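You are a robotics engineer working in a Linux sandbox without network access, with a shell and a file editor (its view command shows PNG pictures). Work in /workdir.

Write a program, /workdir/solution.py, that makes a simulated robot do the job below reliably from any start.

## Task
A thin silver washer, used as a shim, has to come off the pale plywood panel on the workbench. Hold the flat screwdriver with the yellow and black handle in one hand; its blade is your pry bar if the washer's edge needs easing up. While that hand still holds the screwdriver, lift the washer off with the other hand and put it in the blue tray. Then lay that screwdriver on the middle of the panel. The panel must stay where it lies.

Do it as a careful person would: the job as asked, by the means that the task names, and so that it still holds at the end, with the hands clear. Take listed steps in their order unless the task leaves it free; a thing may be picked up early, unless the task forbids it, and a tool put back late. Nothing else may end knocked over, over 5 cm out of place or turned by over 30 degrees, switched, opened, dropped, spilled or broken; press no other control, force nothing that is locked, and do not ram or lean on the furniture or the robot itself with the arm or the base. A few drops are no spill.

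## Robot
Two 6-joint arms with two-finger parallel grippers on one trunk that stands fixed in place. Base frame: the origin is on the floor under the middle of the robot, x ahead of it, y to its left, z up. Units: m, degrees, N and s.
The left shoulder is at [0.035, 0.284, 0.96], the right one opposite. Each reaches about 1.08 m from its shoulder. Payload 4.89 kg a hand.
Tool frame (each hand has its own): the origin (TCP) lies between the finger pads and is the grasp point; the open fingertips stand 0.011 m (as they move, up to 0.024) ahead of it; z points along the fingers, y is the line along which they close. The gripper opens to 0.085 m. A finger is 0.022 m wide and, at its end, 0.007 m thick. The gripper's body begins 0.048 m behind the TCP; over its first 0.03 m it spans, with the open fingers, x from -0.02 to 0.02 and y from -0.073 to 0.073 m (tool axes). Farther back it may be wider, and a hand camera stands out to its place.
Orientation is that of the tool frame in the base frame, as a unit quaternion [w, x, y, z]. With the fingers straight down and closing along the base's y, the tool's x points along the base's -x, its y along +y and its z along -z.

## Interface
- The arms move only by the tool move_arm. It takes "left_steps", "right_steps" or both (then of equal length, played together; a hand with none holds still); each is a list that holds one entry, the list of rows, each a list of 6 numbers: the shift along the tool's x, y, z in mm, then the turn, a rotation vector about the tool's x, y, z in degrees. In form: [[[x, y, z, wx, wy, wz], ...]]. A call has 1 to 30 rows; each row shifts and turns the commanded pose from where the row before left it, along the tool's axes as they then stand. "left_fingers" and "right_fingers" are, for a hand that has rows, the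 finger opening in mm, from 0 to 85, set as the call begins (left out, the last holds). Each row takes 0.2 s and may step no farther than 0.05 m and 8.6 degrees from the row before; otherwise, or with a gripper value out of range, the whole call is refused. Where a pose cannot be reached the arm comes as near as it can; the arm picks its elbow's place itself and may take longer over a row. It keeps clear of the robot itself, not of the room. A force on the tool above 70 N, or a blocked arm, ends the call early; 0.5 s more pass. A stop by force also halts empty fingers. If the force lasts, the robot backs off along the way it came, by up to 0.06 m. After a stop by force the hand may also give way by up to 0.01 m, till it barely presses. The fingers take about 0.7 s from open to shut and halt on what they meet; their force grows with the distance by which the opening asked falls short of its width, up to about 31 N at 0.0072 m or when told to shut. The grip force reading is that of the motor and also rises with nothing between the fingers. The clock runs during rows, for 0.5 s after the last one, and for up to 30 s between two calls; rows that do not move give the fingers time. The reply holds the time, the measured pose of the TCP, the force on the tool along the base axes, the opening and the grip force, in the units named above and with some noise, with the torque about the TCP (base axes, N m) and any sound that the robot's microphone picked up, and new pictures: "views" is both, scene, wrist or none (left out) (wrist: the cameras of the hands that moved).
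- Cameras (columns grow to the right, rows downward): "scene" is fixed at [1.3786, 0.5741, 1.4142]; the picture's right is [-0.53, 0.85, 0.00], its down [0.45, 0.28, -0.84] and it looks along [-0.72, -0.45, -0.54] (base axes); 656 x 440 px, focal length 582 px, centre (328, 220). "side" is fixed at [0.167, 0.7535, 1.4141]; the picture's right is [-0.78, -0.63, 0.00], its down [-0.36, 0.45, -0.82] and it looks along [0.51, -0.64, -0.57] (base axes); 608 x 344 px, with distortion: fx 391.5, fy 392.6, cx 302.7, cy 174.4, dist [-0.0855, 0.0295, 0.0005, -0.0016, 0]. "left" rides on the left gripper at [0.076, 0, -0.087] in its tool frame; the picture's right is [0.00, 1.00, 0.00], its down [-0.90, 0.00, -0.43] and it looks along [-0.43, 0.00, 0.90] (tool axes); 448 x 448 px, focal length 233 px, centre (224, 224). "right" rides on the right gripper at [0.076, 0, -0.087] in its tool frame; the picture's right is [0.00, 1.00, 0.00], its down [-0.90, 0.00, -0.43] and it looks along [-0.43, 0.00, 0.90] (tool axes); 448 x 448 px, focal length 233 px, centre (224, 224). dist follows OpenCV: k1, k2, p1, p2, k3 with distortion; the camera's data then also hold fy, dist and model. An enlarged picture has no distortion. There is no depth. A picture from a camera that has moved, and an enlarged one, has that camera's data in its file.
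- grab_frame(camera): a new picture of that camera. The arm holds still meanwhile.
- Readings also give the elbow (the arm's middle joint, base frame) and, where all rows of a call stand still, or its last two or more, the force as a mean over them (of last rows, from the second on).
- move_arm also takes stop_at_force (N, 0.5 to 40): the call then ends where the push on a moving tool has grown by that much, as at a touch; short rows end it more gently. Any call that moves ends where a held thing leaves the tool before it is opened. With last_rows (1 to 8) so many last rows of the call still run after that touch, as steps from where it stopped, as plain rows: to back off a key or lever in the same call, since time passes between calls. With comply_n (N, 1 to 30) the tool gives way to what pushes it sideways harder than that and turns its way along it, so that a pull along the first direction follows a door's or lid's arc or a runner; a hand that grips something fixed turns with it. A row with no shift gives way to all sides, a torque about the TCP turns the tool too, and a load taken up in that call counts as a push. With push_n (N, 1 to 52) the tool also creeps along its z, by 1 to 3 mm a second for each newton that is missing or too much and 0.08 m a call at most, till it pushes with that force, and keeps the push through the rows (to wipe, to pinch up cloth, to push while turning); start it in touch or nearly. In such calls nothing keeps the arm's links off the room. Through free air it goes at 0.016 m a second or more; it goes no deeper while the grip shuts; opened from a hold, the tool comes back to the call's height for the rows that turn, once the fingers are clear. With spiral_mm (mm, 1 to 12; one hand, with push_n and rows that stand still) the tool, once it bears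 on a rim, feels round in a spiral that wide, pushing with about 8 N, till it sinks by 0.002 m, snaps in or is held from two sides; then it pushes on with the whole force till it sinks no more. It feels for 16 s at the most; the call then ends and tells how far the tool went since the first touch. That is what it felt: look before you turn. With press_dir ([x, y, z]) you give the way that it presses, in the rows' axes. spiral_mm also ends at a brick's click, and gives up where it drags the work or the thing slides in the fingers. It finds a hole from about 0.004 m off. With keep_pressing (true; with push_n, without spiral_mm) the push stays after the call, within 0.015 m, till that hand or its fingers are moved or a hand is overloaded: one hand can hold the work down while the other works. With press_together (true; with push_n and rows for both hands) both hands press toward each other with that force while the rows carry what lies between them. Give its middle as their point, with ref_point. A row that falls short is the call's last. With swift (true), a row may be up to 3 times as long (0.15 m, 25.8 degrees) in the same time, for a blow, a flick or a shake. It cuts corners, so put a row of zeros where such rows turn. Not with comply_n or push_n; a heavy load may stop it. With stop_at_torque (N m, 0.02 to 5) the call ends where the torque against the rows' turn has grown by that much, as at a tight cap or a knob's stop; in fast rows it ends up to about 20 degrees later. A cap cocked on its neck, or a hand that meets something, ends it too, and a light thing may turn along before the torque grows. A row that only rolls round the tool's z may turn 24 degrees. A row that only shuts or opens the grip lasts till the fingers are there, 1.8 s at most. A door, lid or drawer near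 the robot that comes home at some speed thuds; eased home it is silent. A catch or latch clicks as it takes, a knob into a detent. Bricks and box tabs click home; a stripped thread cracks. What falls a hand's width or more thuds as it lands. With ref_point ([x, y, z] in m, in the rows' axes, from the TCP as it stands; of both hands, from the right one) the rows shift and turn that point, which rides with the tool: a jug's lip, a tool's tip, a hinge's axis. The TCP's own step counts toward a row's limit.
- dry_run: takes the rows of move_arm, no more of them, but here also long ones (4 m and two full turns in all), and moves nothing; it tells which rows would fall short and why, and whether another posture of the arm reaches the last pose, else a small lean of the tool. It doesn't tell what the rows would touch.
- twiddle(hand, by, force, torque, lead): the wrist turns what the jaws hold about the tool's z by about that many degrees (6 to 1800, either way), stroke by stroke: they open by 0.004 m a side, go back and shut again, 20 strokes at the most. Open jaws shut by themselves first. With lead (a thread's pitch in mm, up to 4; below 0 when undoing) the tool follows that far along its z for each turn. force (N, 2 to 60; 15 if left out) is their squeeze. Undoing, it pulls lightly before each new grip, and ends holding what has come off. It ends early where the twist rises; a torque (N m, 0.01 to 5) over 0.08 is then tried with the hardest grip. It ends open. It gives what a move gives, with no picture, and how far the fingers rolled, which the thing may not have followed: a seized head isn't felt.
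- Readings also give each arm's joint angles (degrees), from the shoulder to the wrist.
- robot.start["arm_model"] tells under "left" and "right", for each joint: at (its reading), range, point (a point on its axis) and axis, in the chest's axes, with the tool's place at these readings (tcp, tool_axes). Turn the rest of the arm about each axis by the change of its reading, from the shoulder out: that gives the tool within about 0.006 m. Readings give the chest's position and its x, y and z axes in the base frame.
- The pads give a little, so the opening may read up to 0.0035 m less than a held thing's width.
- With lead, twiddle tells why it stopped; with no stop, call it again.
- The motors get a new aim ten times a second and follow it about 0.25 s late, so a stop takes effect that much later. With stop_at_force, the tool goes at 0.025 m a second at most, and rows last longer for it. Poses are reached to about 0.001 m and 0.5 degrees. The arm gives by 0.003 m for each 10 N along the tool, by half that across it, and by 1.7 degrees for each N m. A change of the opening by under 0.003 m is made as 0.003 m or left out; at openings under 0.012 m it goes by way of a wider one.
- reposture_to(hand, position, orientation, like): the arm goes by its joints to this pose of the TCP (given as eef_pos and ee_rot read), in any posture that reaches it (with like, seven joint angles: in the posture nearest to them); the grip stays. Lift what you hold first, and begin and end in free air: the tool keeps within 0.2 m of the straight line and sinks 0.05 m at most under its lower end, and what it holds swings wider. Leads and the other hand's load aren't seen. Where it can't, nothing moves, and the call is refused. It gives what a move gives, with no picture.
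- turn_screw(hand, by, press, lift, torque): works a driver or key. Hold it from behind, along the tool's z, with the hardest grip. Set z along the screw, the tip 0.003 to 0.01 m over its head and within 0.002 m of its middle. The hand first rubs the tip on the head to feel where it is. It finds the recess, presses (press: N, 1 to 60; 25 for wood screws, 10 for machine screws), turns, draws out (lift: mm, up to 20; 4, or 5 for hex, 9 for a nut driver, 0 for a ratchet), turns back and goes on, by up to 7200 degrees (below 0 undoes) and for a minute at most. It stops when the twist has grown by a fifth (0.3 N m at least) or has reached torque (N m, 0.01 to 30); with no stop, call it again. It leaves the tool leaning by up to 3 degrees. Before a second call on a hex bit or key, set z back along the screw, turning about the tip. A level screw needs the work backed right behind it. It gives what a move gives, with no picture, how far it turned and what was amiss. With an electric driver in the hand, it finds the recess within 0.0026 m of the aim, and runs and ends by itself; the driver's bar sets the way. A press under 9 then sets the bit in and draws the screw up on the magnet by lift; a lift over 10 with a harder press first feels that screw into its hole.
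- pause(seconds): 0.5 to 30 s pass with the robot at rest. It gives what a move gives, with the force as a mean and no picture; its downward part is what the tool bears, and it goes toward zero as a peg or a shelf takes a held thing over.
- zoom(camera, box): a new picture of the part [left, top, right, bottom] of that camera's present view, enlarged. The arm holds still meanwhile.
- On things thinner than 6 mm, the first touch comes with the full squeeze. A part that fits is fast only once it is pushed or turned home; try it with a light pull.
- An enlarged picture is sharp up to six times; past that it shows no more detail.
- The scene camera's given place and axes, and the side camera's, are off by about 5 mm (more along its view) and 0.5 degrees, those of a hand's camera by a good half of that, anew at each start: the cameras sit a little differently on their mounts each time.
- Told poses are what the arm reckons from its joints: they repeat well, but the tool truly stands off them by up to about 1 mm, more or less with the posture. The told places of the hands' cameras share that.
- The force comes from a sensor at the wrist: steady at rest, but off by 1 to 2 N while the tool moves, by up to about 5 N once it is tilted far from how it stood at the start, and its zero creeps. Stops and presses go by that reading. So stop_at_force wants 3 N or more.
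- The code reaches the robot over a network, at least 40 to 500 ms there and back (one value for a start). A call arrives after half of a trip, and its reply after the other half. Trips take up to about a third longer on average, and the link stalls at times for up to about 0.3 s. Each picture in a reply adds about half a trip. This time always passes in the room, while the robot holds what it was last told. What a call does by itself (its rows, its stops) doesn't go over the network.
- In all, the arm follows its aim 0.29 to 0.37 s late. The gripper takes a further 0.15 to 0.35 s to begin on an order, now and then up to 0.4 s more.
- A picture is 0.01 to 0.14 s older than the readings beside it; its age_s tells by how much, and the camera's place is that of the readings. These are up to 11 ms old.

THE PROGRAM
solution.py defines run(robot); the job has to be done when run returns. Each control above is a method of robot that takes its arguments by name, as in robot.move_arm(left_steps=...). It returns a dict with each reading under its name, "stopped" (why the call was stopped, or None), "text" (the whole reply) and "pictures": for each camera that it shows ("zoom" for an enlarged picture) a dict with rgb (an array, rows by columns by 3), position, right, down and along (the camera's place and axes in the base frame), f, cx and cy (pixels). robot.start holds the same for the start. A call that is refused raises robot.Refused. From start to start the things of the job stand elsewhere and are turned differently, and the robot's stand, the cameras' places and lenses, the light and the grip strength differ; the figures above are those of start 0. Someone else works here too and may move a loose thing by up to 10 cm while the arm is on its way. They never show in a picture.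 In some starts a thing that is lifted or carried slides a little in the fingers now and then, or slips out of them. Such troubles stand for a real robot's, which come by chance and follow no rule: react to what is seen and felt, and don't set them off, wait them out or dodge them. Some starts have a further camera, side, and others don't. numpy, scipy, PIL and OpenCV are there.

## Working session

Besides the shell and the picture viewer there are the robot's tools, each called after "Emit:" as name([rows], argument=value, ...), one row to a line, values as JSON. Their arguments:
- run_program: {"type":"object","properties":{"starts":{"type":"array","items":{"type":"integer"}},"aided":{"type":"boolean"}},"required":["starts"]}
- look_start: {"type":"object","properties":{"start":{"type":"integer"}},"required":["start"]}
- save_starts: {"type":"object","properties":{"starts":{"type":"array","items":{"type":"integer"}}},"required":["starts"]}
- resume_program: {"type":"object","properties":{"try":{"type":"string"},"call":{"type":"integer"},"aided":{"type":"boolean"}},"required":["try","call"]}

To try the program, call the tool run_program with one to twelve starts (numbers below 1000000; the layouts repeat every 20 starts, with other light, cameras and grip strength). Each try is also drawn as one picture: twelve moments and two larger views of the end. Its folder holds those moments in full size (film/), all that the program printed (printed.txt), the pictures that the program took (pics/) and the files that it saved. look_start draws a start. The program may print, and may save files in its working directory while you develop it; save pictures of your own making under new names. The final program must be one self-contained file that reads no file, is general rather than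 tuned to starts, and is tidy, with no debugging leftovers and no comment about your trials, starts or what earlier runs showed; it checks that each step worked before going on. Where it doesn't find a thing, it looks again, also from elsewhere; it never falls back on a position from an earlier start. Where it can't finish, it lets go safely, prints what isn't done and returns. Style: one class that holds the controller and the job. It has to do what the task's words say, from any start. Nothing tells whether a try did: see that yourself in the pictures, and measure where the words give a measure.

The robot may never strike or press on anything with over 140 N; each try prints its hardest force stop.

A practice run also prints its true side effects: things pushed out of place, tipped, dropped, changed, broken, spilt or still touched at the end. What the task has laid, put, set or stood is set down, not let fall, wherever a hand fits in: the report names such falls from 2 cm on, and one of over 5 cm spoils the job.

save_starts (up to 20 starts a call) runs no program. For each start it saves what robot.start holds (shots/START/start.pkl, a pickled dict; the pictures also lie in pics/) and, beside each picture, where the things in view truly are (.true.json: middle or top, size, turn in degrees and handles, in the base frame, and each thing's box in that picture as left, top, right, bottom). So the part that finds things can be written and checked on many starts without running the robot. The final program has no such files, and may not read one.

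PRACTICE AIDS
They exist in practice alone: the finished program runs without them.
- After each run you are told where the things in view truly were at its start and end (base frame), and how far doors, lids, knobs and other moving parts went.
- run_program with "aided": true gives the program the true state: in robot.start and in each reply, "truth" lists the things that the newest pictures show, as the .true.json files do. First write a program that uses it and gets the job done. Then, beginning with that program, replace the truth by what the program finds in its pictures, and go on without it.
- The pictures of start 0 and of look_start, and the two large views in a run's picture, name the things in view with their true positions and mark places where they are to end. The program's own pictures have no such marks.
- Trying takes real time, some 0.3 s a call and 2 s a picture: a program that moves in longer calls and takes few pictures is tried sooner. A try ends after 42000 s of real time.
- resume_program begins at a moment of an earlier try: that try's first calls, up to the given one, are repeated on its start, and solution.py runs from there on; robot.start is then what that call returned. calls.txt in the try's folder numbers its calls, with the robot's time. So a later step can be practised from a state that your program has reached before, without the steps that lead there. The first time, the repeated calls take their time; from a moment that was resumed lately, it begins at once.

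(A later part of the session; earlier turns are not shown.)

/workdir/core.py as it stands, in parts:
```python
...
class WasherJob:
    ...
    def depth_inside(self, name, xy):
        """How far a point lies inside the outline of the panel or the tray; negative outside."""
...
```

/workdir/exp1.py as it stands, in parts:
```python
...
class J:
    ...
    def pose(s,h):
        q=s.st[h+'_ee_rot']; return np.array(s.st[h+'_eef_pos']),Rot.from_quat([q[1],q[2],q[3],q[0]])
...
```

```bash
cd /workdir && sed -n 330,900p core.py
```

```text
    def local_mean(values, seen, sigma):
        weight = np.float32(seen)
        return (cv2.GaussianBlur(values * weight, (0, 0), sigma)
                / (cv2.GaussianBlur(weight, (0, 0), sigma) + 1e-4))

    def bench_height(self, views):
        """The bench's height, from the level plane on which the views agree best."""
        def agreement(height):
            details = []
            for view in views:
                rgb, seen, _ = self.top_down(view, height, WORK_AREA_MIDDLE, WORK_AREA_HALF, 0.006)
                shade = np.log(rgb[..., 1] + 20)
                detail = self.local_mean(shade, seen, 1) - self.local_mean(shade, seen, 4)
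                details.append(np.tanh(detail / 0.08) * seen)
            return sum((a * b).sum() for i, a in enumerate(details) for b in details[:i])

        rough = max(np.arange(0.55, 0.96, 0.015), key=agreement)
        return max(rough + np.arange(-0.012, 0.013, 0.002), key=agreement) - PANEL_THICKNESS / 2

    def cues(self, name, rgb, seen, cell):
        """The colour cues that a thing's shape is matched against, relative to the wood around."""
        red, green, blue = np.log(np.moveaxis(rgb, -1, 0) + 8)
        if name == "tray":
            return {"blue": np.clip((blue - red - 0.3) / 0.15, -1, 1)}
        if name == "panel":
            pale = np.maximum(green, np.median(green[seen]) - 0.3)
            return {"pale": np.tanh((pale - self.local_mean(pale, seen, 0.02 / cell)) / 0.06)}
        warmth = rgb[..., 0] - rgb[..., 2]
        wood = seen & (warmth >= np.median(warmth[seen]))
        tint = 2 * green - red - blue
        yellow = np.clip((tint - np.median(tint[wood]) - 0.12) / 0.2, 0, 1)
        dark = np.clip((np.median(red[wood]) - red - 0.3) / 0.35, 0, 1) * (1 - yellow)
        around = cv2.medianBlur(np.uint8(rgb), 2 * int(0.011 / cell) + 1)
        thin = np.clip((np.abs(rgb - around).max(-1) - 8) / 20, 0, 1)
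        return {"yellow": yellow, "dark": dark, "foreign": np.maximum(yellow, dark), "thin": thin}

    def stencils(self, name, yaw, cell):
        """One weight image for each cue of a thing's shape, turned by yaw."""
        reach = int(max(np.hypot(max(-part[2], part[3]), part[4]) for part in SHAPES[name]) / cell) + 1
        x, y = np.mgrid[-reach:reach + 1, -reach:reach + 1] * cell
        cos, sin = self.heading(yaw)
        along, across = x * cos + y * sin, np.abs(y * cos - x * sin)
        stencils = {}
        for cue, weight, start, end, half_width, *rim in SHAPES[name]:
            depth = np.minimum(np.minimum(along - start, end - along), half_width - across)
            if rim:
                depth = np.minimum(depth, rim[0] - depth)
            patch = np.clip(depth / cell + 0.5, 0, 1)
            stencils[cue] = stencils.get(cue, 0) + np.float32(weight * patch / patch.sum())
        return stencils

    def match(self, name, view, height, middle, half, cell, yaws, count=1):
        """The best few fits of a shape that lie well apart, within half of the given middle."""
        margin = len(next(iter(self.stencils(name, 0, cell).values()))) // 2
        rgb, seen, grid = self.top_down(view, height, middle, np.add(half, margin * cell), cell)
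        if not seen.any():
            return []
        cues = {cue: np.float32(image * seen) for cue, image in self.cues(name, rgb, seen, cell).items()}
        scores = np.array([sum(cv2.matchTemplate(cues[cue], stencil, cv2.TM_CCORR)
                               for cue, stencil in self.stencils(name, yaw, cell).items())
                           for yaw in yaws])
        grid = grid[margin:-margin, margin:-margin]
        spots = []
        for _ in range(count):
            turn, row, column = np.unravel_index(scores.argmax(), scores.shape)
            spots.append(Spot(grid[row, column], float(yaws[turn]), float(scores.max())))
            scores[:, np.linalg.norm(grid - spots[-1].xy, axis=-1) < 0.05] = -1
        return spots

    def match_washer(self, view, height, middle, half, tilt=0.0):
        """The disc, tilted about x, that best stands out from its surroundings all round."""
        cell, reach, sectors = 0.001, 21, 12
        rgb, seen, grid = self.top_down(view, height, middle, np.add(half, reach * cell), cell)
        lab = cv2.cvtColor(rgb / 255, cv2.COLOR_RGB2Lab) * np.float32((1, 1.5, 1.5))
        x, y = np.mgrid[-reach:reach + 1, -reach:reach + 1] * cell
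        y = y / np.cos(np.radians(tilt))
        beyond_rim = np.hypot(x, y) - WASHER_RADIUS
        sector = np.floor(np.arctan2(y, x) / (2 * np.pi) * sectors + 0.5) % sectors
        steps, clutter = [], []
        for index in range(sectors):
            zones = [np.float32((sector == index) & (beyond_rim >= low) & (beyond_rim < high))
                     for low, high in ((-0.0045, -0.0005), (0.001, 0.0045), (0.005, 0.009))]
            ring, near, far = (cv2.filter2D(lab, -1, zone / zone.sum()) for zone in zones)
            shown = cv2.filter2D(np.float32(~seen), -1, zones[0] + zones[1]) < 0.5
            steps.append(np.linalg.norm(ring - near, axis=-1) * shown)
            clutter.append(np.linalg.norm(near - far, axis=-1) * shown)
        scores = np.sort(steps, axis=0)[1:4].mean(0) - np.median(clutter, axis=0)
        scores = cv2.GaussianBlur(scores, (0, 0), 1)[reach:-reach, reach:-reach]
        _, score, _, (column, row) = cv2.minMaxLoc(scores)
        return Spot(grid[row + reach, column + reach], 0.0, score)

    def best_fit(self, name, view, level, middle, half):
        """The likeliest place in one view of a thing that lies on a level, good or not."""
        height = level + OUTLINE_HEIGHT[name]
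        if name == "washer":
            flat = self.match_washer(view, height, middle, half)
            if flat.score > GOOD_SCORE[name] or self.depth_inside("tray", middle) < -0.05:
                return flat
            leaning = self.match_washer(view, height, middle, half, tilt=50.0)
            return leaning if -0.015 < self.depth_inside("tray", leaning.xy) < 0 else flat
        if name == "screwdriver":
            cell, step = 0.004, 6
            rough = self.match("handle", view, height, middle, half, cell, np.arange(0, 360, step), 3)
            rough += [Spot(spot.xy - HANDLE_LENGTH * self.heading(spot.yaw), spot.yaw + 180, spot.score)
                      for spot in rough]
        else:
            cell, step = (0.008, 3) if name == "panel" else (0.004, 6)
            rough = self.match(name, view, height, middle, half, cell, np.arange(0, 180, step))
        fine = [fit for spot in rough if spot.score > GOOD_SCORE[name] / 2
                for fit in self.match(name, view, height, spot.xy, (4 * cell, 4 * cell), cell / 3,
                                      spot.yaw + np.linspace(-1.5 * step, 1.5 * step, 19))]
        return max(fine, key=lambda spot: spot.score, default=Spot(np.array(middle), 0.0, 0.0))

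    def find(self, name, view, middle=WORK_AREA_MIDDLE, half=WORK_AREA_HALF):
        """Look for a thing in one view; note and return its place, or return None."""
        lies_on_things = name in ("washer", "screwdriver")
        level = self.level(middle) if lies_on_things else self.bench
        spot = self.best_fit(name, view, level, middle, half)
        if lies_on_things and spot.score > GOOD_SCORE[name] / 2 and self.level_under(name, spot) != level:
            spot = self.best_fit(name, view, self.level_under(name, spot), spot.xy, (0.025, 0.025))
        if spot.score < GOOD_SCORE[name]:
            return None
        self.places[name] = spot
        return spot

    def handle_of(self, screwdriver):
        return screwdriver.xy - HANDLE_BEHIND_MIDDLE * self.heading(screwdriver.yaw)

    def level_under(self, name, spot):
        return self.level(self.handle_of(spot) if name == "screwdriver" else spot.xy)

    def scan(self, name, view):
        """Look for a thing wherever it may be; the washer is sought off the panel only once handled."""
        if name != "washer":
            return self.find(name, view)
        panel = self.places["panel"]
        half = HALF_SIZE["panel"] @ np.abs([self.heading(panel.yaw), self.heading(panel.yaw + 90)])
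        spot = self.find(name, view, panel.xy, half)
        if spot is None and name in self.places:
            spot = self.find(name, view, self.places[name].xy, (0.2, 0.2))
        return spot

    def lookout(self, hand, xy):
        """A view of a place from high up, with the hand drawn back and leaning toward it."""
        base = self.arm_base(hand)
        offset = xy - (0.10, 0.0) - base
        offset *= min(1.0, 0.78 / np.linalg.norm(offset))
        if self.position(hand)[2] < self.bench + 0.10:
            self.rise(hand, self.bench + 0.12)
        return self.move(hand, base + offset, self.bench + 0.35, yaw=0.0, lean=10.0,
                         fingers=None if self.holds(hand) else WIDE_OPEN, look=True)

    def search(self, name, hand):
        """Look for a thing from one place after another, and last with the fixed cameras."""
        known = self.places.get(name) or (self.places["panel"] if name == "washer" else None)
        middle = known.xy if known else np.array([WORK_AREA_MIDDLE[0], self.arm_base(hand)[1] / 2])
        for shift in ((0, 0), (0.10, 0), (0, 0.2), (0, -0.2)):
            view = self.lookout(hand, middle + shift)
            if view and self.scan(name, view):
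                return
        if not any(self.scan(name, self.look(camera)) for camera in self.fixed_cameras):
            raise RuntimeError(f"the {name} was not found")

    # ------------------------------------------------------------------ gripping and setting down

    def finger_room(self, name, pose):
        """How far the open fingers stay from the outline of panel or tray, on the washer's side of it."""
        side = np.sign(self.depth_inside(name, self.places["washer"].xy))
        corners = [pose.xy + x * self.heading(pose.yaw) + y * self.heading(pose.yaw + 90)
                   for x in (-FINGER_HALF_WIDTH, FINGER_HALF_WIDTH) for y in (-0.03, -0.012, 0.012, 0.03)]
        return min(side * self.depth_inside(name, corner) for corner in corners)

    def grasp_pose(self, name, hand):
        """Where the hand goes down on a thing; it leans if the washer is beyond its upright reach."""
        spot = self.places[name]
        if name == "screwdriver":
            yaw = self.yaw(hand) + (spot.yaw - self.yaw(hand) + 90) % 180 - 90
            return Pose(self.handle_of(spot), yaw - 180 * np.sign(yaw) * (abs(yaw) > 120), 0.0)
        x, y = spot.xy - self.arm_base(hand)
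        outward = np.degrees(np.arctan2(y, x))
        if np.hypot(x, y) > UPRIGHT_REACH - 0.01 * (self.lean[hand] == REACHING_LEAN):
            beyond = AIM_BEYOND[self.pinches % len(AIM_BEYOND)]
            return Pose(spot.xy + beyond * self.heading(outward), outward, REACHING_LEAN)

        def merit(pose):
            """Room for the fingers, above all from the panel's edge, less a little for going aside."""
            panel, tray = (min(self.finger_room(thing, pose), ROOM_WANTED) for thing in ("panel", "tray"))
            return 2 * panel + tray / 2 - 0.3 * np.linalg.norm(pose.xy - spot.xy) - 1e-5 * abs(pose.yaw - outward)

        return max((Pose(spot.xy + aside * self.heading(yaw), yaw, 0.0) for yaw in range(-60, 120, 5)
                    for aside in np.linspace(-0.006, 0.006, 7)), key=merit)

    def close_in(self, name, hand, opening, clearance):
        """Bring the fingers just over a thing, looking at it on the way; False if it is lost to sight."""
        def go(height, **options):
            level = self.level_under(name, self.places[name])
            return self.move(hand, pose.xy, level + height, pose.yaw, pose.lean, **options)

        low = clearance + self.tip_ahead(opening)
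        pose = self.grasp_pose(name, hand)
        for height, fingers, half, tolerance in ((0.11, WIDE_OPEN, 0.13, 0.02), (low, opening, 0.03, 0.008)):
            for _ in range(4):
                view = go(height, fingers=fingers, look=True)
                if not self.find(name, view, self.places[name].xy, (half, half)):
                    return False
                before, pose = pose, self.grasp_pose(name, hand)
                if np.linalg.norm(pose.xy - before.xy) < tolerance and abs(pose.yaw - before.yaw) < 15:
                    break
            else:
                return False
        go(low - 0.004)
        return True

    def close_in_beside_tray(self, hand, opening):
        """The same for a washer by the tray's wall, which is seen from straight above only.

        Where the gap to the panel is too narrow, the fingers come down over the panel
        and ease the tray away.
        """
        xy, tip = self.places["washer"].xy, self.tip_ahead(opening)
        self.rise(hand, self.bench + 0.11)
        view = self.move(hand, xy + (0.0, CAMERA_OFFSET), self.bench + 0.11, 90.0, 0.0, opening, look=True)
        if not self.find("washer", view, xy, (0.04, 0.04)):
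            return False
        pose = self.grasp_pose("washer", hand)
        outside = self.depth_inside("tray", self.places["washer"].xy) < 0
        detour = outside * max(0.0, ROOM_WANTED - self.finger_room("tray", pose)) * self.heading(pose.yaw)
        detour *= np.sign(detour @ (pose.xy - self.places["tray"].xy))
        self.move(hand, pose.xy + detour, self.bench + TRAY_HEIGHT + 0.012 + tip, pose.yaw)
        height = self.feel_down(hand, self.bench + PANEL_THICKNESS + 0.004 + tip)
        if not self.met_something():
            self.move(hand, pose.xy, height, step=0.003)
        return True

    def touch_down(self, name, hand, opening):
        """Sink the fingertips onto the surface beside a thing; False if they meet something else."""
        level = self.level_under(name, self.places[name])
        tip = self.tip_below(opening, self.lean[hand])
        error = self.feel_down(hand, level + tip - 0.025) - tip - level
        if not -0.022 < error < (0.014 if self.bench_felt else 0.02):
            return False
        if not self.bench_felt or (name == "washer" and abs(error) < 0.005):
            self.bench += error
            self.bench_felt = True
        return True

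    def set_down(self, hand):
        """Lower a held thing until it rests, let go of it and lift the hand off."""
        self.feel_down(hand, self.bench + 0.012)
        self.release(hand)

    def release(self, hand):
        """Open the fingers a little and lift them off."""
        self.set_fingers(hand, self.opening(hand) + 0.014)
        self.rise(hand, self.position(hand)[2] + 0.04, step=0.015)

    # ------------------------------------------------------------------ the job

    def survey(self):
        """Find the bench's height and the panel, the tray and the screwdriver."""
        views = [self.view(camera, picture) for camera, picture in self.state["pictures"].items()]
        self.bench = self.bench_height(views)
        for name, hand in (("screwdriver", DRIVER_HAND), ("panel", WASHER_HAND), ("tray", WASHER_HAND)):
            spot = max((self.best_fit(name, view, self.bench, WORK_AREA_MIDDLE, WORK_AREA_HALF)
                        for view in views), key=lambda fit: fit.score)
            if spot.score > GOOD_SCORE[name]:
                self.places[name] = spot
            else:
                self.search(name, hand)
        near_views = [view for camera, view in zip(self.robot.start["pictures"], views) if camera in HANDS]
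        near_views.append(self.lookout(DRIVER_HAND, self.places["screwdriver"].xy))
        near_views.append(self.lookout(WASHER_HAND, self.places["panel"].xy - (0.0, 0.05)))
        self.bench = self.bench_height(near_views)
        self.scan("panel", near_views[-1])
        self.scan("screwdriver", near_views[-2])

    def pick_screwdriver(self):
        """Grip the handle from above and lift it; True if it came along."""
        hand, opening = DRIVER_HAND, 0.050
        if not (self.close_in("screwdriver", hand, opening, clearance=0.046)
                and self.touch_down("screwdriver", hand, opening)):
            return False
        grip_height = self.position(hand)[2] + 0.005
        self.rise(hand, grip_height)
        self.grip(hand)
        if self.holds(hand):
            self.rise(hand, self.carry_height(), step=0.01)
        self.blade_yaw_in_hand = 180.0 * round((self.places["screwdriver"].yaw - self.yaw(hand)) / 180)
        return self.holds(hand)

    def carry_height(self):
        """Height of the TCP that keeps the carried screwdriver low, yet clear of the panel."""
        return self.bench + PANEL_THICKNESS + 0.052

    def blade_direction(self):
        """Along the panel and away from the holding arm."""
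        return self.places["panel"].yaw % 180 - 180

    def carry_screwdriver(self, grip_xy):
        """Carry the screwdriver to a place and turn it there to lie along the panel."""
        hand = DRIVER_HAND
        yaw = (self.blade_direction() - self.blade_yaw_in_hand + 180) % 360 - 180
        for goal_yaw in (self.yaw(hand), yaw):
            if self.holds(hand):
                self.move(hand, grip_xy, self.carry_height(), goal_yaw, step=0.015)

    def lost_from(self, hand, name):
        """Note that a thing has left the fingers here, and open them."""
        here = self.position(hand)
        if self.gripping[hand]:
            self.places[name] = self.places[name]._replace(xy=here[:2])
            if name == "screwdriver":
                yaw = self.yaw(hand) + self.blade_yaw_in_hand
                self.places[name] = Spot(here[:2] + HANDLE_BEHIND_MIDDLE * self.heading(yaw), yaw, 0.0)
            self.release(hand)

    def hold_screwdriver(self, wait_beside_panel=True):
        """Make sure that the screwdriver is in hand, picking it up wherever it lies."""
        hand = DRIVER_HAND
        for attempt in range(ATTEMPTS):
            if self.holds(hand):
                return
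            if attempt or self.gripping[hand]:
                self.lost_from(hand, "screwdriver")
                self.search("screwdriver", hand)
            if self.pick_screwdriver() and wait_beside_panel:
                self.carry_screwdriver(self.places["panel"].xy + (-0.03, HALF_SIZE["panel"][0] + 0.25))
        if not self.holds(hand):
            raise RuntimeError("the screwdriver could not be gripped")

    def pinch_washer(self):
        """Pinch the washer by its rim and lift it; closing fingertips reach farther and so hug the panel."""
        hand, opening = WASHER_HAND, 0.042
        if self.depth_inside("tray", self.places["washer"].xy) > -0.04:
            in_sight = self.close_in_beside_tray(hand, opening)
        else:
            in_sight = self.close_in("washer", hand, opening, clearance=0.018)
        if not (in_sight and self.touch_down("washer", hand, opening)):
            return False
        self.grip(hand)
        self.pinches += 1
        if self.met_something() or not all(map(self.holds, HANDS)):
            return False
        self.play(hand, self.rows_up(hand, 0.008, 0.002), stop_at_force=15)
        if self.met_something() or not all(map(self.holds, HANDS)):
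            return False
        self.rise(hand, self.over_tray(), step=0.01)
        return self.holds(hand)

    def over_tray(self):
        """Height of the TCP that keeps the carried washer low, yet clear of the tray's wall."""
        return self.bench + TRAY_HEIGHT + 0.012 + self.tip_ahead(2 * WASHER_RADIUS)

    def put_in_tray(self):
        """Set the washer on the tray's floor; the wrist keeps back from whatever stands behind."""
        hand, back = WASHER_HAND, (0.012, 0.0)
        lean = max(self.lean[hand], 8.0)
        floor = self.bench + TRAY_FLOOR + self.tip_below(2 * WASHER_RADIUS, lean)
        for _ in range(ATTEMPTS):
            self.hold_screwdriver()
            if not self.holds(hand):
                return
            aim = self.places["tray"].xy
            view = self.move(hand, aim - back, self.over_tray(), 0.0, lean, look=True)
            if not self.holds(hand):
                return
            if not (self.find("tray", view, aim, (0.15, 0.15))
                    or any(self.scan("tray", self.look(camera)) for camera in self.fixed_cameras)):
                self.set_down(hand)
                self.search("tray", hand)
            elif np.linalg.norm(self.places["tray"].xy - aim) < 0.01:
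                on_floor = self.feel_down(hand, floor - 0.01) < floor + 0.008
                if not self.holds(hand):
                    return
                if on_floor and self.holds(DRIVER_HAND):
                    self.places["washer"] = self.places["washer"]._replace(xy=self.position(hand)[:2])
                    self.release(hand)
                    return
                self.rise(hand, self.over_tray(), step=0.01)
        raise RuntimeError("the tray's floor could not be reached")

    def washer_in_tray(self):
        """Look for the washer, first from just above where it was left; True if it lies in the tray."""
        hand = WASHER_HAND
        self.lost_from(hand, "washer")
        if "washer" in self.places:
            xy = self.position(hand)[:2]
            view = self.rise(hand, self.bench + 0.13, lean=max(self.lean[hand], 8.0),
                             fingers=WIDE_OPEN, look=True)
            self.find("tray", view, self.places["tray"].xy, (0.03, 0.03))
            found = self.find("washer", view, xy, (0.08, 0.08))
        else:
            view = self.look(hand)
            self.scan("tray", view)
            found = self.scan("washer", view)
        if not found:
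            self.search("washer", hand)
        return self.depth_inside("tray", self.places["washer"].xy) > 0.008

    def move_washer(self):
        """With the screwdriver in the other hand, carry the washer over until it is seen in the tray."""
        for _ in range(ATTEMPTS):
            if self.washer_in_tray():
                return
            self.hold_screwdriver()
            if self.pinch_washer():
                self.put_in_tray()
        if not self.washer_in_tray():
            raise RuntimeError("the washer could not be brought into the tray")

    def lay_screwdriver(self):
        """Set the screwdriver down along the panel until it is seen to lie on the middle."""
        hand = DRIVER_HAND
        self.scan("panel", self.lookout(WASHER_HAND, self.places["panel"].xy - (0.0, 0.05)))
        middle = self.places["panel"].xy
        self.move(WASHER_HAND, middle - (0.18, 0.35), self.bench + 0.35, yaw=0.0)
        grip_xy = middle - HANDLE_BEHIND_MIDDLE * self.heading(self.blade_direction())
        for _ in range(ATTEMPTS):
            self.hold_screwdriver(wait_beside_panel=False)
            self.carry_screwdriver(grip_xy)
            if not self.holds(hand):
                continue
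            self.set_down(hand)
            view = self.rise(hand, self.bench + 0.14, fingers=WIDE_OPEN, look=True)
            if not self.find("screwdriver", view, middle, (0.12, 0.12)):
                self.search("screwdriver", hand)
            if np.linalg.norm(self.places["screwdriver"].xy - middle) < 0.015:
                return
        raise RuntimeError("the screwdriver could not be brought to the middle of the panel")

    def clear_hands(self):
        """Set down whatever is still held and lift both hands well off the bench."""
        for hand in HANDS:
            try:
                if self.gripping[hand]:
                    self.set_down(hand)
                self.rise(hand, self.bench + 0.20)
            except (RuntimeError, self.robot.Refused) as problem:
                print(f"The {hand} hand could not be cleared: {problem}")

    def run(self):
        steps = [("find the things", self.survey),
                 ("pick up the screwdriver", self.hold_screwdriver),
                 ("put the washer in the tray", self.move_washer),
                 ("lay the screwdriver on the middle of the panel", self.lay_screwdriver)]
        try:
            while steps:
                steps[0][1]()
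                print(f"Done: {steps.pop(0)[0]}")
        except (RuntimeError, self.robot.Refused) as problem:
            print(f"Stopped: {problem}. Not done: {'; '.join(name for name, _ in steps)}")
        self.clear_hands()


def run(robot):
    WasherJob(robot).run()
```

```bash
cd /workdir && cat hooks.py && echo ------- && cat exp8.py && echo ------ && cat tailx.py && echo ----- && cat seq.py && echo ---- && diff final_v1.py core.py
```

```text
# ---------------- development hooks
import builtins as _b
_LOG = []
def _log(*a):
    _LOG.append(' '.join(str(x) for x in a)); open('log.txt', 'a').write(_LOG[-1] + '\n')
_TRUTH = {}
def _note(st):
    for t in st.get("truth") or []:
        if t["name"] == "parts tray" and t["centre"][1] > 0.1: continue
        _TRUTH[t["name"]] = t
_NAMES = {"screwdriver": "flat screwdriver", "tray": "parts tray", "panel": "plywood back blank", "washer": "washer"}
_play, _fit, _look, _bh = WasherJob.play, WasherJob.best_fit, WasherJob.look, WasherJob.bench_height
def play(self, hand, rows, fingers=None, **o):
    _play(self, hand, rows, fingers, **o); t = self.state; _note(t)
    extra = [l for l in t["text"].split("\n") if not l.startswith(("time", "left_", "right_", "chest", "left joints", "right joints", "truth"))]
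    _log(f"{t['time']:6.1f} {hand:5} n={len(rows):2} f={fingers} {t[hand+'_eef_pos']} yaw={self.yaw(hand):.0f} roll={np.degrees(self.rotation(hand).apply([0, 1, 0])[2]):.2f} lean={self.lean[hand]:.0f} F={t[hand+'_ft_force']} wL={t['left_grip_width']} wR={t['right_grip_width']} {'TOUCH' if 'stop_at_force' in o else ''} {(t['stopped'] or '')[:110]} {str(extra)[:300] if extra and not t['stopped'] else ''}")
def look(self, camera):
    v = _look(self, camera); _note(self.state); _log("   look", camera); return v
def fit(self, name, view, level, middle, half):
    s = _fit(self, name, view, level, middle, half); t = _TRUTH.get(_NAMES[name]); e = ""
    if t:
        m = 360 if name == "screwdriver" else 180
        e = f"err {((s.xy - t['centre'][:2]) * 1000).round(1)} dyaw {(s.yaw - t['yaw'] - (90 if name == 'panel' else 0) + m / 2) % m - m / 2:.1f} truth {t['centre']} tilt {t['tilt']}"
    _log(f"      fit {name} camz={view['position'][2]:.3f} lev={level:.4f} half={half[0]:.2f} {s.xy.round(4)} yaw={s.yaw:.1f} score={s.score:.2f} {e}")
    return s
def bh(self, views):
    z = _bh(self, views); _log("      bench", round(z, 4), {h: ((self.mount_error[h] * 1000).round(1).tolist(), round(float(self.mount_quality[h]), 2)) for h in HANDS}); return z
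WasherJob.play, WasherJob.best_fit, WasherJob.look, WasherJob.bench_height = play, fit, look, bh
def run(robot):
    _TRUTH.clear(); _LOG.clear(); _note(robot.start)
    j = WasherJob(robot); j.run(); _log("bench", j.bench); print("lost", sum("left the tool" in l and " right " in l[:14] for l in _LOG), sum("left the tool" in l and " left " in l[:14] for l in _LOG), "pinches", sum("f=0.021 " in l for l in _LOG), "picks", sum("f=0.0 " in l for l in _LOG))
-------


def run(robot):
    _TRUTH.clear(); _LOG.clear(); _note(robot.start)
    j = WasherJob(robot); H = WASHER_HAND
    offsets = [-0.006, 0.0, 0.005, 0.010, 0.016, 0.024, 0.032]
    offsets = offsets[int(abs(robot.start["left_eef_pos"][0]) * 1e4) % 4:]
    def where():
        t, p, tr = _TRUTH["washer"], _TRUTH["plywood back blank"], _TRUTH["parts tray"]
        return f"past edge {1000 * (p['centre'][1] - 0.265 - t['centre'][1]):.0f} in tray {1000 * j.depth_inside('tray', t['centre'][:2]):.0f} z {t['centre'][2]} tilt {t['tilt']}"
    try:
        j.survey(); j.hold_screwdriver()
        label = "start"
        for offset in offsets + [None]:
            first = None
            for n in range(1, 7):
                inside = j.washer_in_tray()
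                first = first or where()
                if inside:
                    print(label, first, "-> counted as in tray after", n - 1, where()); raise StopIteration
                j.hold_screwdriver()
                if j.pinch_washer():
                    break
            else:
                print(label, first, "-> STUCK", where()); raise StopIteration
            print(label, first, "-> picked at try", n)
            if offset is None: break
            xy = np.array([j.places["tray"].xy[0] - 0.012, j.places["panel"].xy[1] - 0.265 - offset])
            j.move(H, xy, j.over_tray(), 0.0, 7.0)
            j.set_fingers(H, 0.028); j.gripping[H] = True; label = f"drop {1000 * offset:.0f}:"
            _log("=====", label)
    except StopIteration:
        pass
    except RuntimeError as e:
        print("ERR", label, e, where())
    j.clear_hands()
------
import sys, re
L = open(sys.argv[1] + '/log.txt').read().split('\n')
i = max(k for k, l in enumerate(L) if l.startswith('====='))
n = 0
for l in L[i:]:
    if 'fit washer' in l:
        m = re.search(r'camz=(\S+) lev=(\S+) half=(\S+).*score=(\S+) err (\[[^\]]*\])', l); o = '  see z%s lev%s h%s s%s %s' % m.groups()
    elif 'TOUCH' in l or 'f=0.021 ' in l:
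        m = re.search(r'f=(\S+) (\[[^\]]*\]) yaw=(\S+).*wR=(\S+)', l); o = '%s %s y%s w%s' % m.groups()
    else: continue
    print(o); n += 1
    if n >= int(sys.argv[2]): break
-----
import sys, glob, json, os
for d in sorted(glob.glob(sys.argv[1]), key=lambda x: int(x.split('start')[1])):
    calls = [l.split() for l in open(d + '/calls.txt') if l.strip()]
    pauses = [c[0] for c in calls if c[3] == 'pause']
    out = []
    if len(calls) > 41 or len(pauses) != 2:
        for f in sorted(glob.glob(d + '/pics/*.json')):
            n = os.path.basename(f)[:-5]
            if n.startswith('000') or 'true' in n: continue
            p = json.load(open(f))['position']
            out.append(f"{int(n[:3])}{n[4].upper()}({p[0]:.2f},{p[1]:.2f},{p[2]:.2f})")
    print(d.split('_')[1], len(calls), 'pauses', pauses, ' '.join(out))
----
24a25
> CAMERA_OFFSET = 0.076
37a39,41
> # The room that the fingers should have beside the panel's edge and the tray's wall.
> ROOM_WANTED = 0.006
> 
395,396c399,400
<     def match_washer(self, view, height, middle, half):
<         """The disc that best stands out from its surroundings all round, be it bright or dark."""
---
>     def match_washer(self, view, height, middle, half, tilt=0.0):
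>         """The disc, tilted about x, that best stands out from its surroundings all round."""
400a405
>         y = y / np.cos(np.radians(tilt))
420c425,429
<             return self.match_washer(view, height, middle, half)
---
>             flat = self.match_washer(view, height, middle, half)
>             if flat.score > GOOD_SCORE[name] or self.depth_inside("tray", middle) < -0.05:
>                 return flat
>             leaning = self.match_washer(view, height, middle, half, tilt=50.0)
>             return leaning if -0.015 < self.depth_inside("tray", leaning.xy) < 0 else flat
485a495,501
>     def finger_room(self, name, pose):
>         """How far the open fingers stay from the outline of panel or tray, on the washer's side of it."""
>         side = np.sign(self.depth_inside(name, self.places["washer"].xy))
>         corners = [pose.xy + x * self.heading(pose.yaw) + y * self.heading(pose.yaw + 90)
>                    for x in (-FINGER_HALF_WIDTH, FINGER_HALF_WIDTH) for y in (-0.03, -0.012, 0.012, 0.03)]
>         return min(side * self.depth_inside(name, corner) for corner in corners)
> 
499,505c515,517
<             """Room between the fingers and the edges of panel and tray, less a little for going aside."""
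<             xy, yaw, _ = pose
<             corners = [xy + x * self.heading(yaw) + y * self.heading(yaw + 90)
<                        for x in (-FINGER_HALF_WIDTH, FINGER_HALF_WIDTH) for y in (-0.03, -0.012, 0.012, 0.03)]
<             room = min(self.depth_inside(thing, corner) * np.sign(self.depth_inside(thing, spot.xy))
<                        for thing in HALF_SIZE for corner in corners)
<             return min(room, 0.007) - 0.3 * np.linalg.norm(xy - spot.xy) - 1e-5 * abs(yaw - outward)
---
>             """Room for the fingers, above all from the panel's edge, less a little for going aside."""
>             panel, tray = (min(self.finger_room(thing, pose), ROOM_WANTED) for thing in ("panel", "tray"))
>             return 2 * panel + tray / 2 - 0.3 * np.linalg.norm(pose.xy - spot.xy) - 1e-5 * abs(pose.yaw - outward)
507,508c519,520
<         return max((Pose(spot.xy + aside * self.heading(yaw), yaw, 0.0) for yaw in range(-90, 91, 5)
<                     for aside in (-0.006, -0.003, 0.0, 0.003, 0.006)), key=merit)
---
>         return max((Pose(spot.xy + aside * self.heading(yaw), yaw, 0.0) for yaw in range(-60, 120, 5)
>                     for aside in np.linspace(-0.006, 0.006, 7)), key=merit)
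530a543,563
>     def close_in_beside_tray(self, hand, opening):
>         """The same for a washer by the tray's wall, which is seen from straight above only.
> 
>         Where the gap to the panel is too narrow, the fingers come down over the panel
>         and ease the tray away.
>         """
>         xy, tip = self.places["washer"].xy, self.tip_ahead(opening)
>         self.rise(hand, self.bench + 0.11)
>         view = self.move(hand, xy + (0.0, CAMERA_OFFSET), self.bench + 0.11, 90.0, 0.0, opening, look=True)
>         if not self.find("washer", view, xy, (0.04, 0.04)):
>             return False
>         pose = self.grasp_pose("washer", hand)
>         outside = self.depth_inside("tray", self.places["washer"].xy) < 0
>         detour = outside * max(0.0, ROOM_WANTED - self.finger_room("tray", pose)) * self.heading(pose.yaw)
>         detour *= np.sign(detour @ (pose.xy - self.places["tray"].xy))
>         self.move(hand, pose.xy + detour, self.bench + TRAY_HEIGHT + 0.012 + tip, pose.yaw)
>         height = self.feel_down(hand, self.bench + PANEL_THICKNESS + 0.004 + tip)
>         if not self.met_something():
>             self.move(hand, pose.xy, height, step=0.003)
>         return True
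> 
538c571
<         if not self.bench_felt or name == "washer":
---
>         if not self.bench_felt or (name == "washer" and abs(error) < 0.005):
630,631c663,667
<         if not (self.close_in("washer", hand, opening, clearance=0.018)
<                 and self.touch_down("washer", hand, opening)):
---
>         if self.depth_inside("tray", self.places["washer"].xy) > -0.04:
>             in_sight = self.close_in_beside_tray(hand, opening)
>         else:
>             in_sight = self.close_in("washer", hand, opening, clearance=0.018)
>         if not (in_sight and self.touch_down("washer", hand, opening)):
```

```bash
cd /workdir && python - <<'EOF'
s = open('core.py').read()
s = s.replace("""            return leaning if -0.015 < self.depth_inside("tray", leaning.xy) < 0 else flat""",
"""            return leaning if -0.015 < self.depth_inside("tray", leaning.xy) < 0.003 else flat""")
s = s.replace("""            return 2 * panel + tray / 2 - 0.3 * np.linalg.norm(pose.xy - spot.xy) - 1e-5 * abs(pose.yaw - outward)
""", """            aside, turn = np.linalg.norm(pose.xy - spot.xy), abs(pose.yaw - outward)
            return 2 * panel + tray / 2 - 0.3 * aside - 1e-5 * turn
""")
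s = s.replace('''        """The same for a washer by the tray's wall, which is seen from straight above only.
''', '''        """Bring the fingers over a washer by the tray's wall, where it shows only from straight above.
''')
open('core.py','w').write(s)
EOF
awk 'length>112{print FILENAME": "FNR": "length}' core.py; cat core.py hooks.py exp8.py > solution.py; python -c "import solution"
```

```text
(no output)
```

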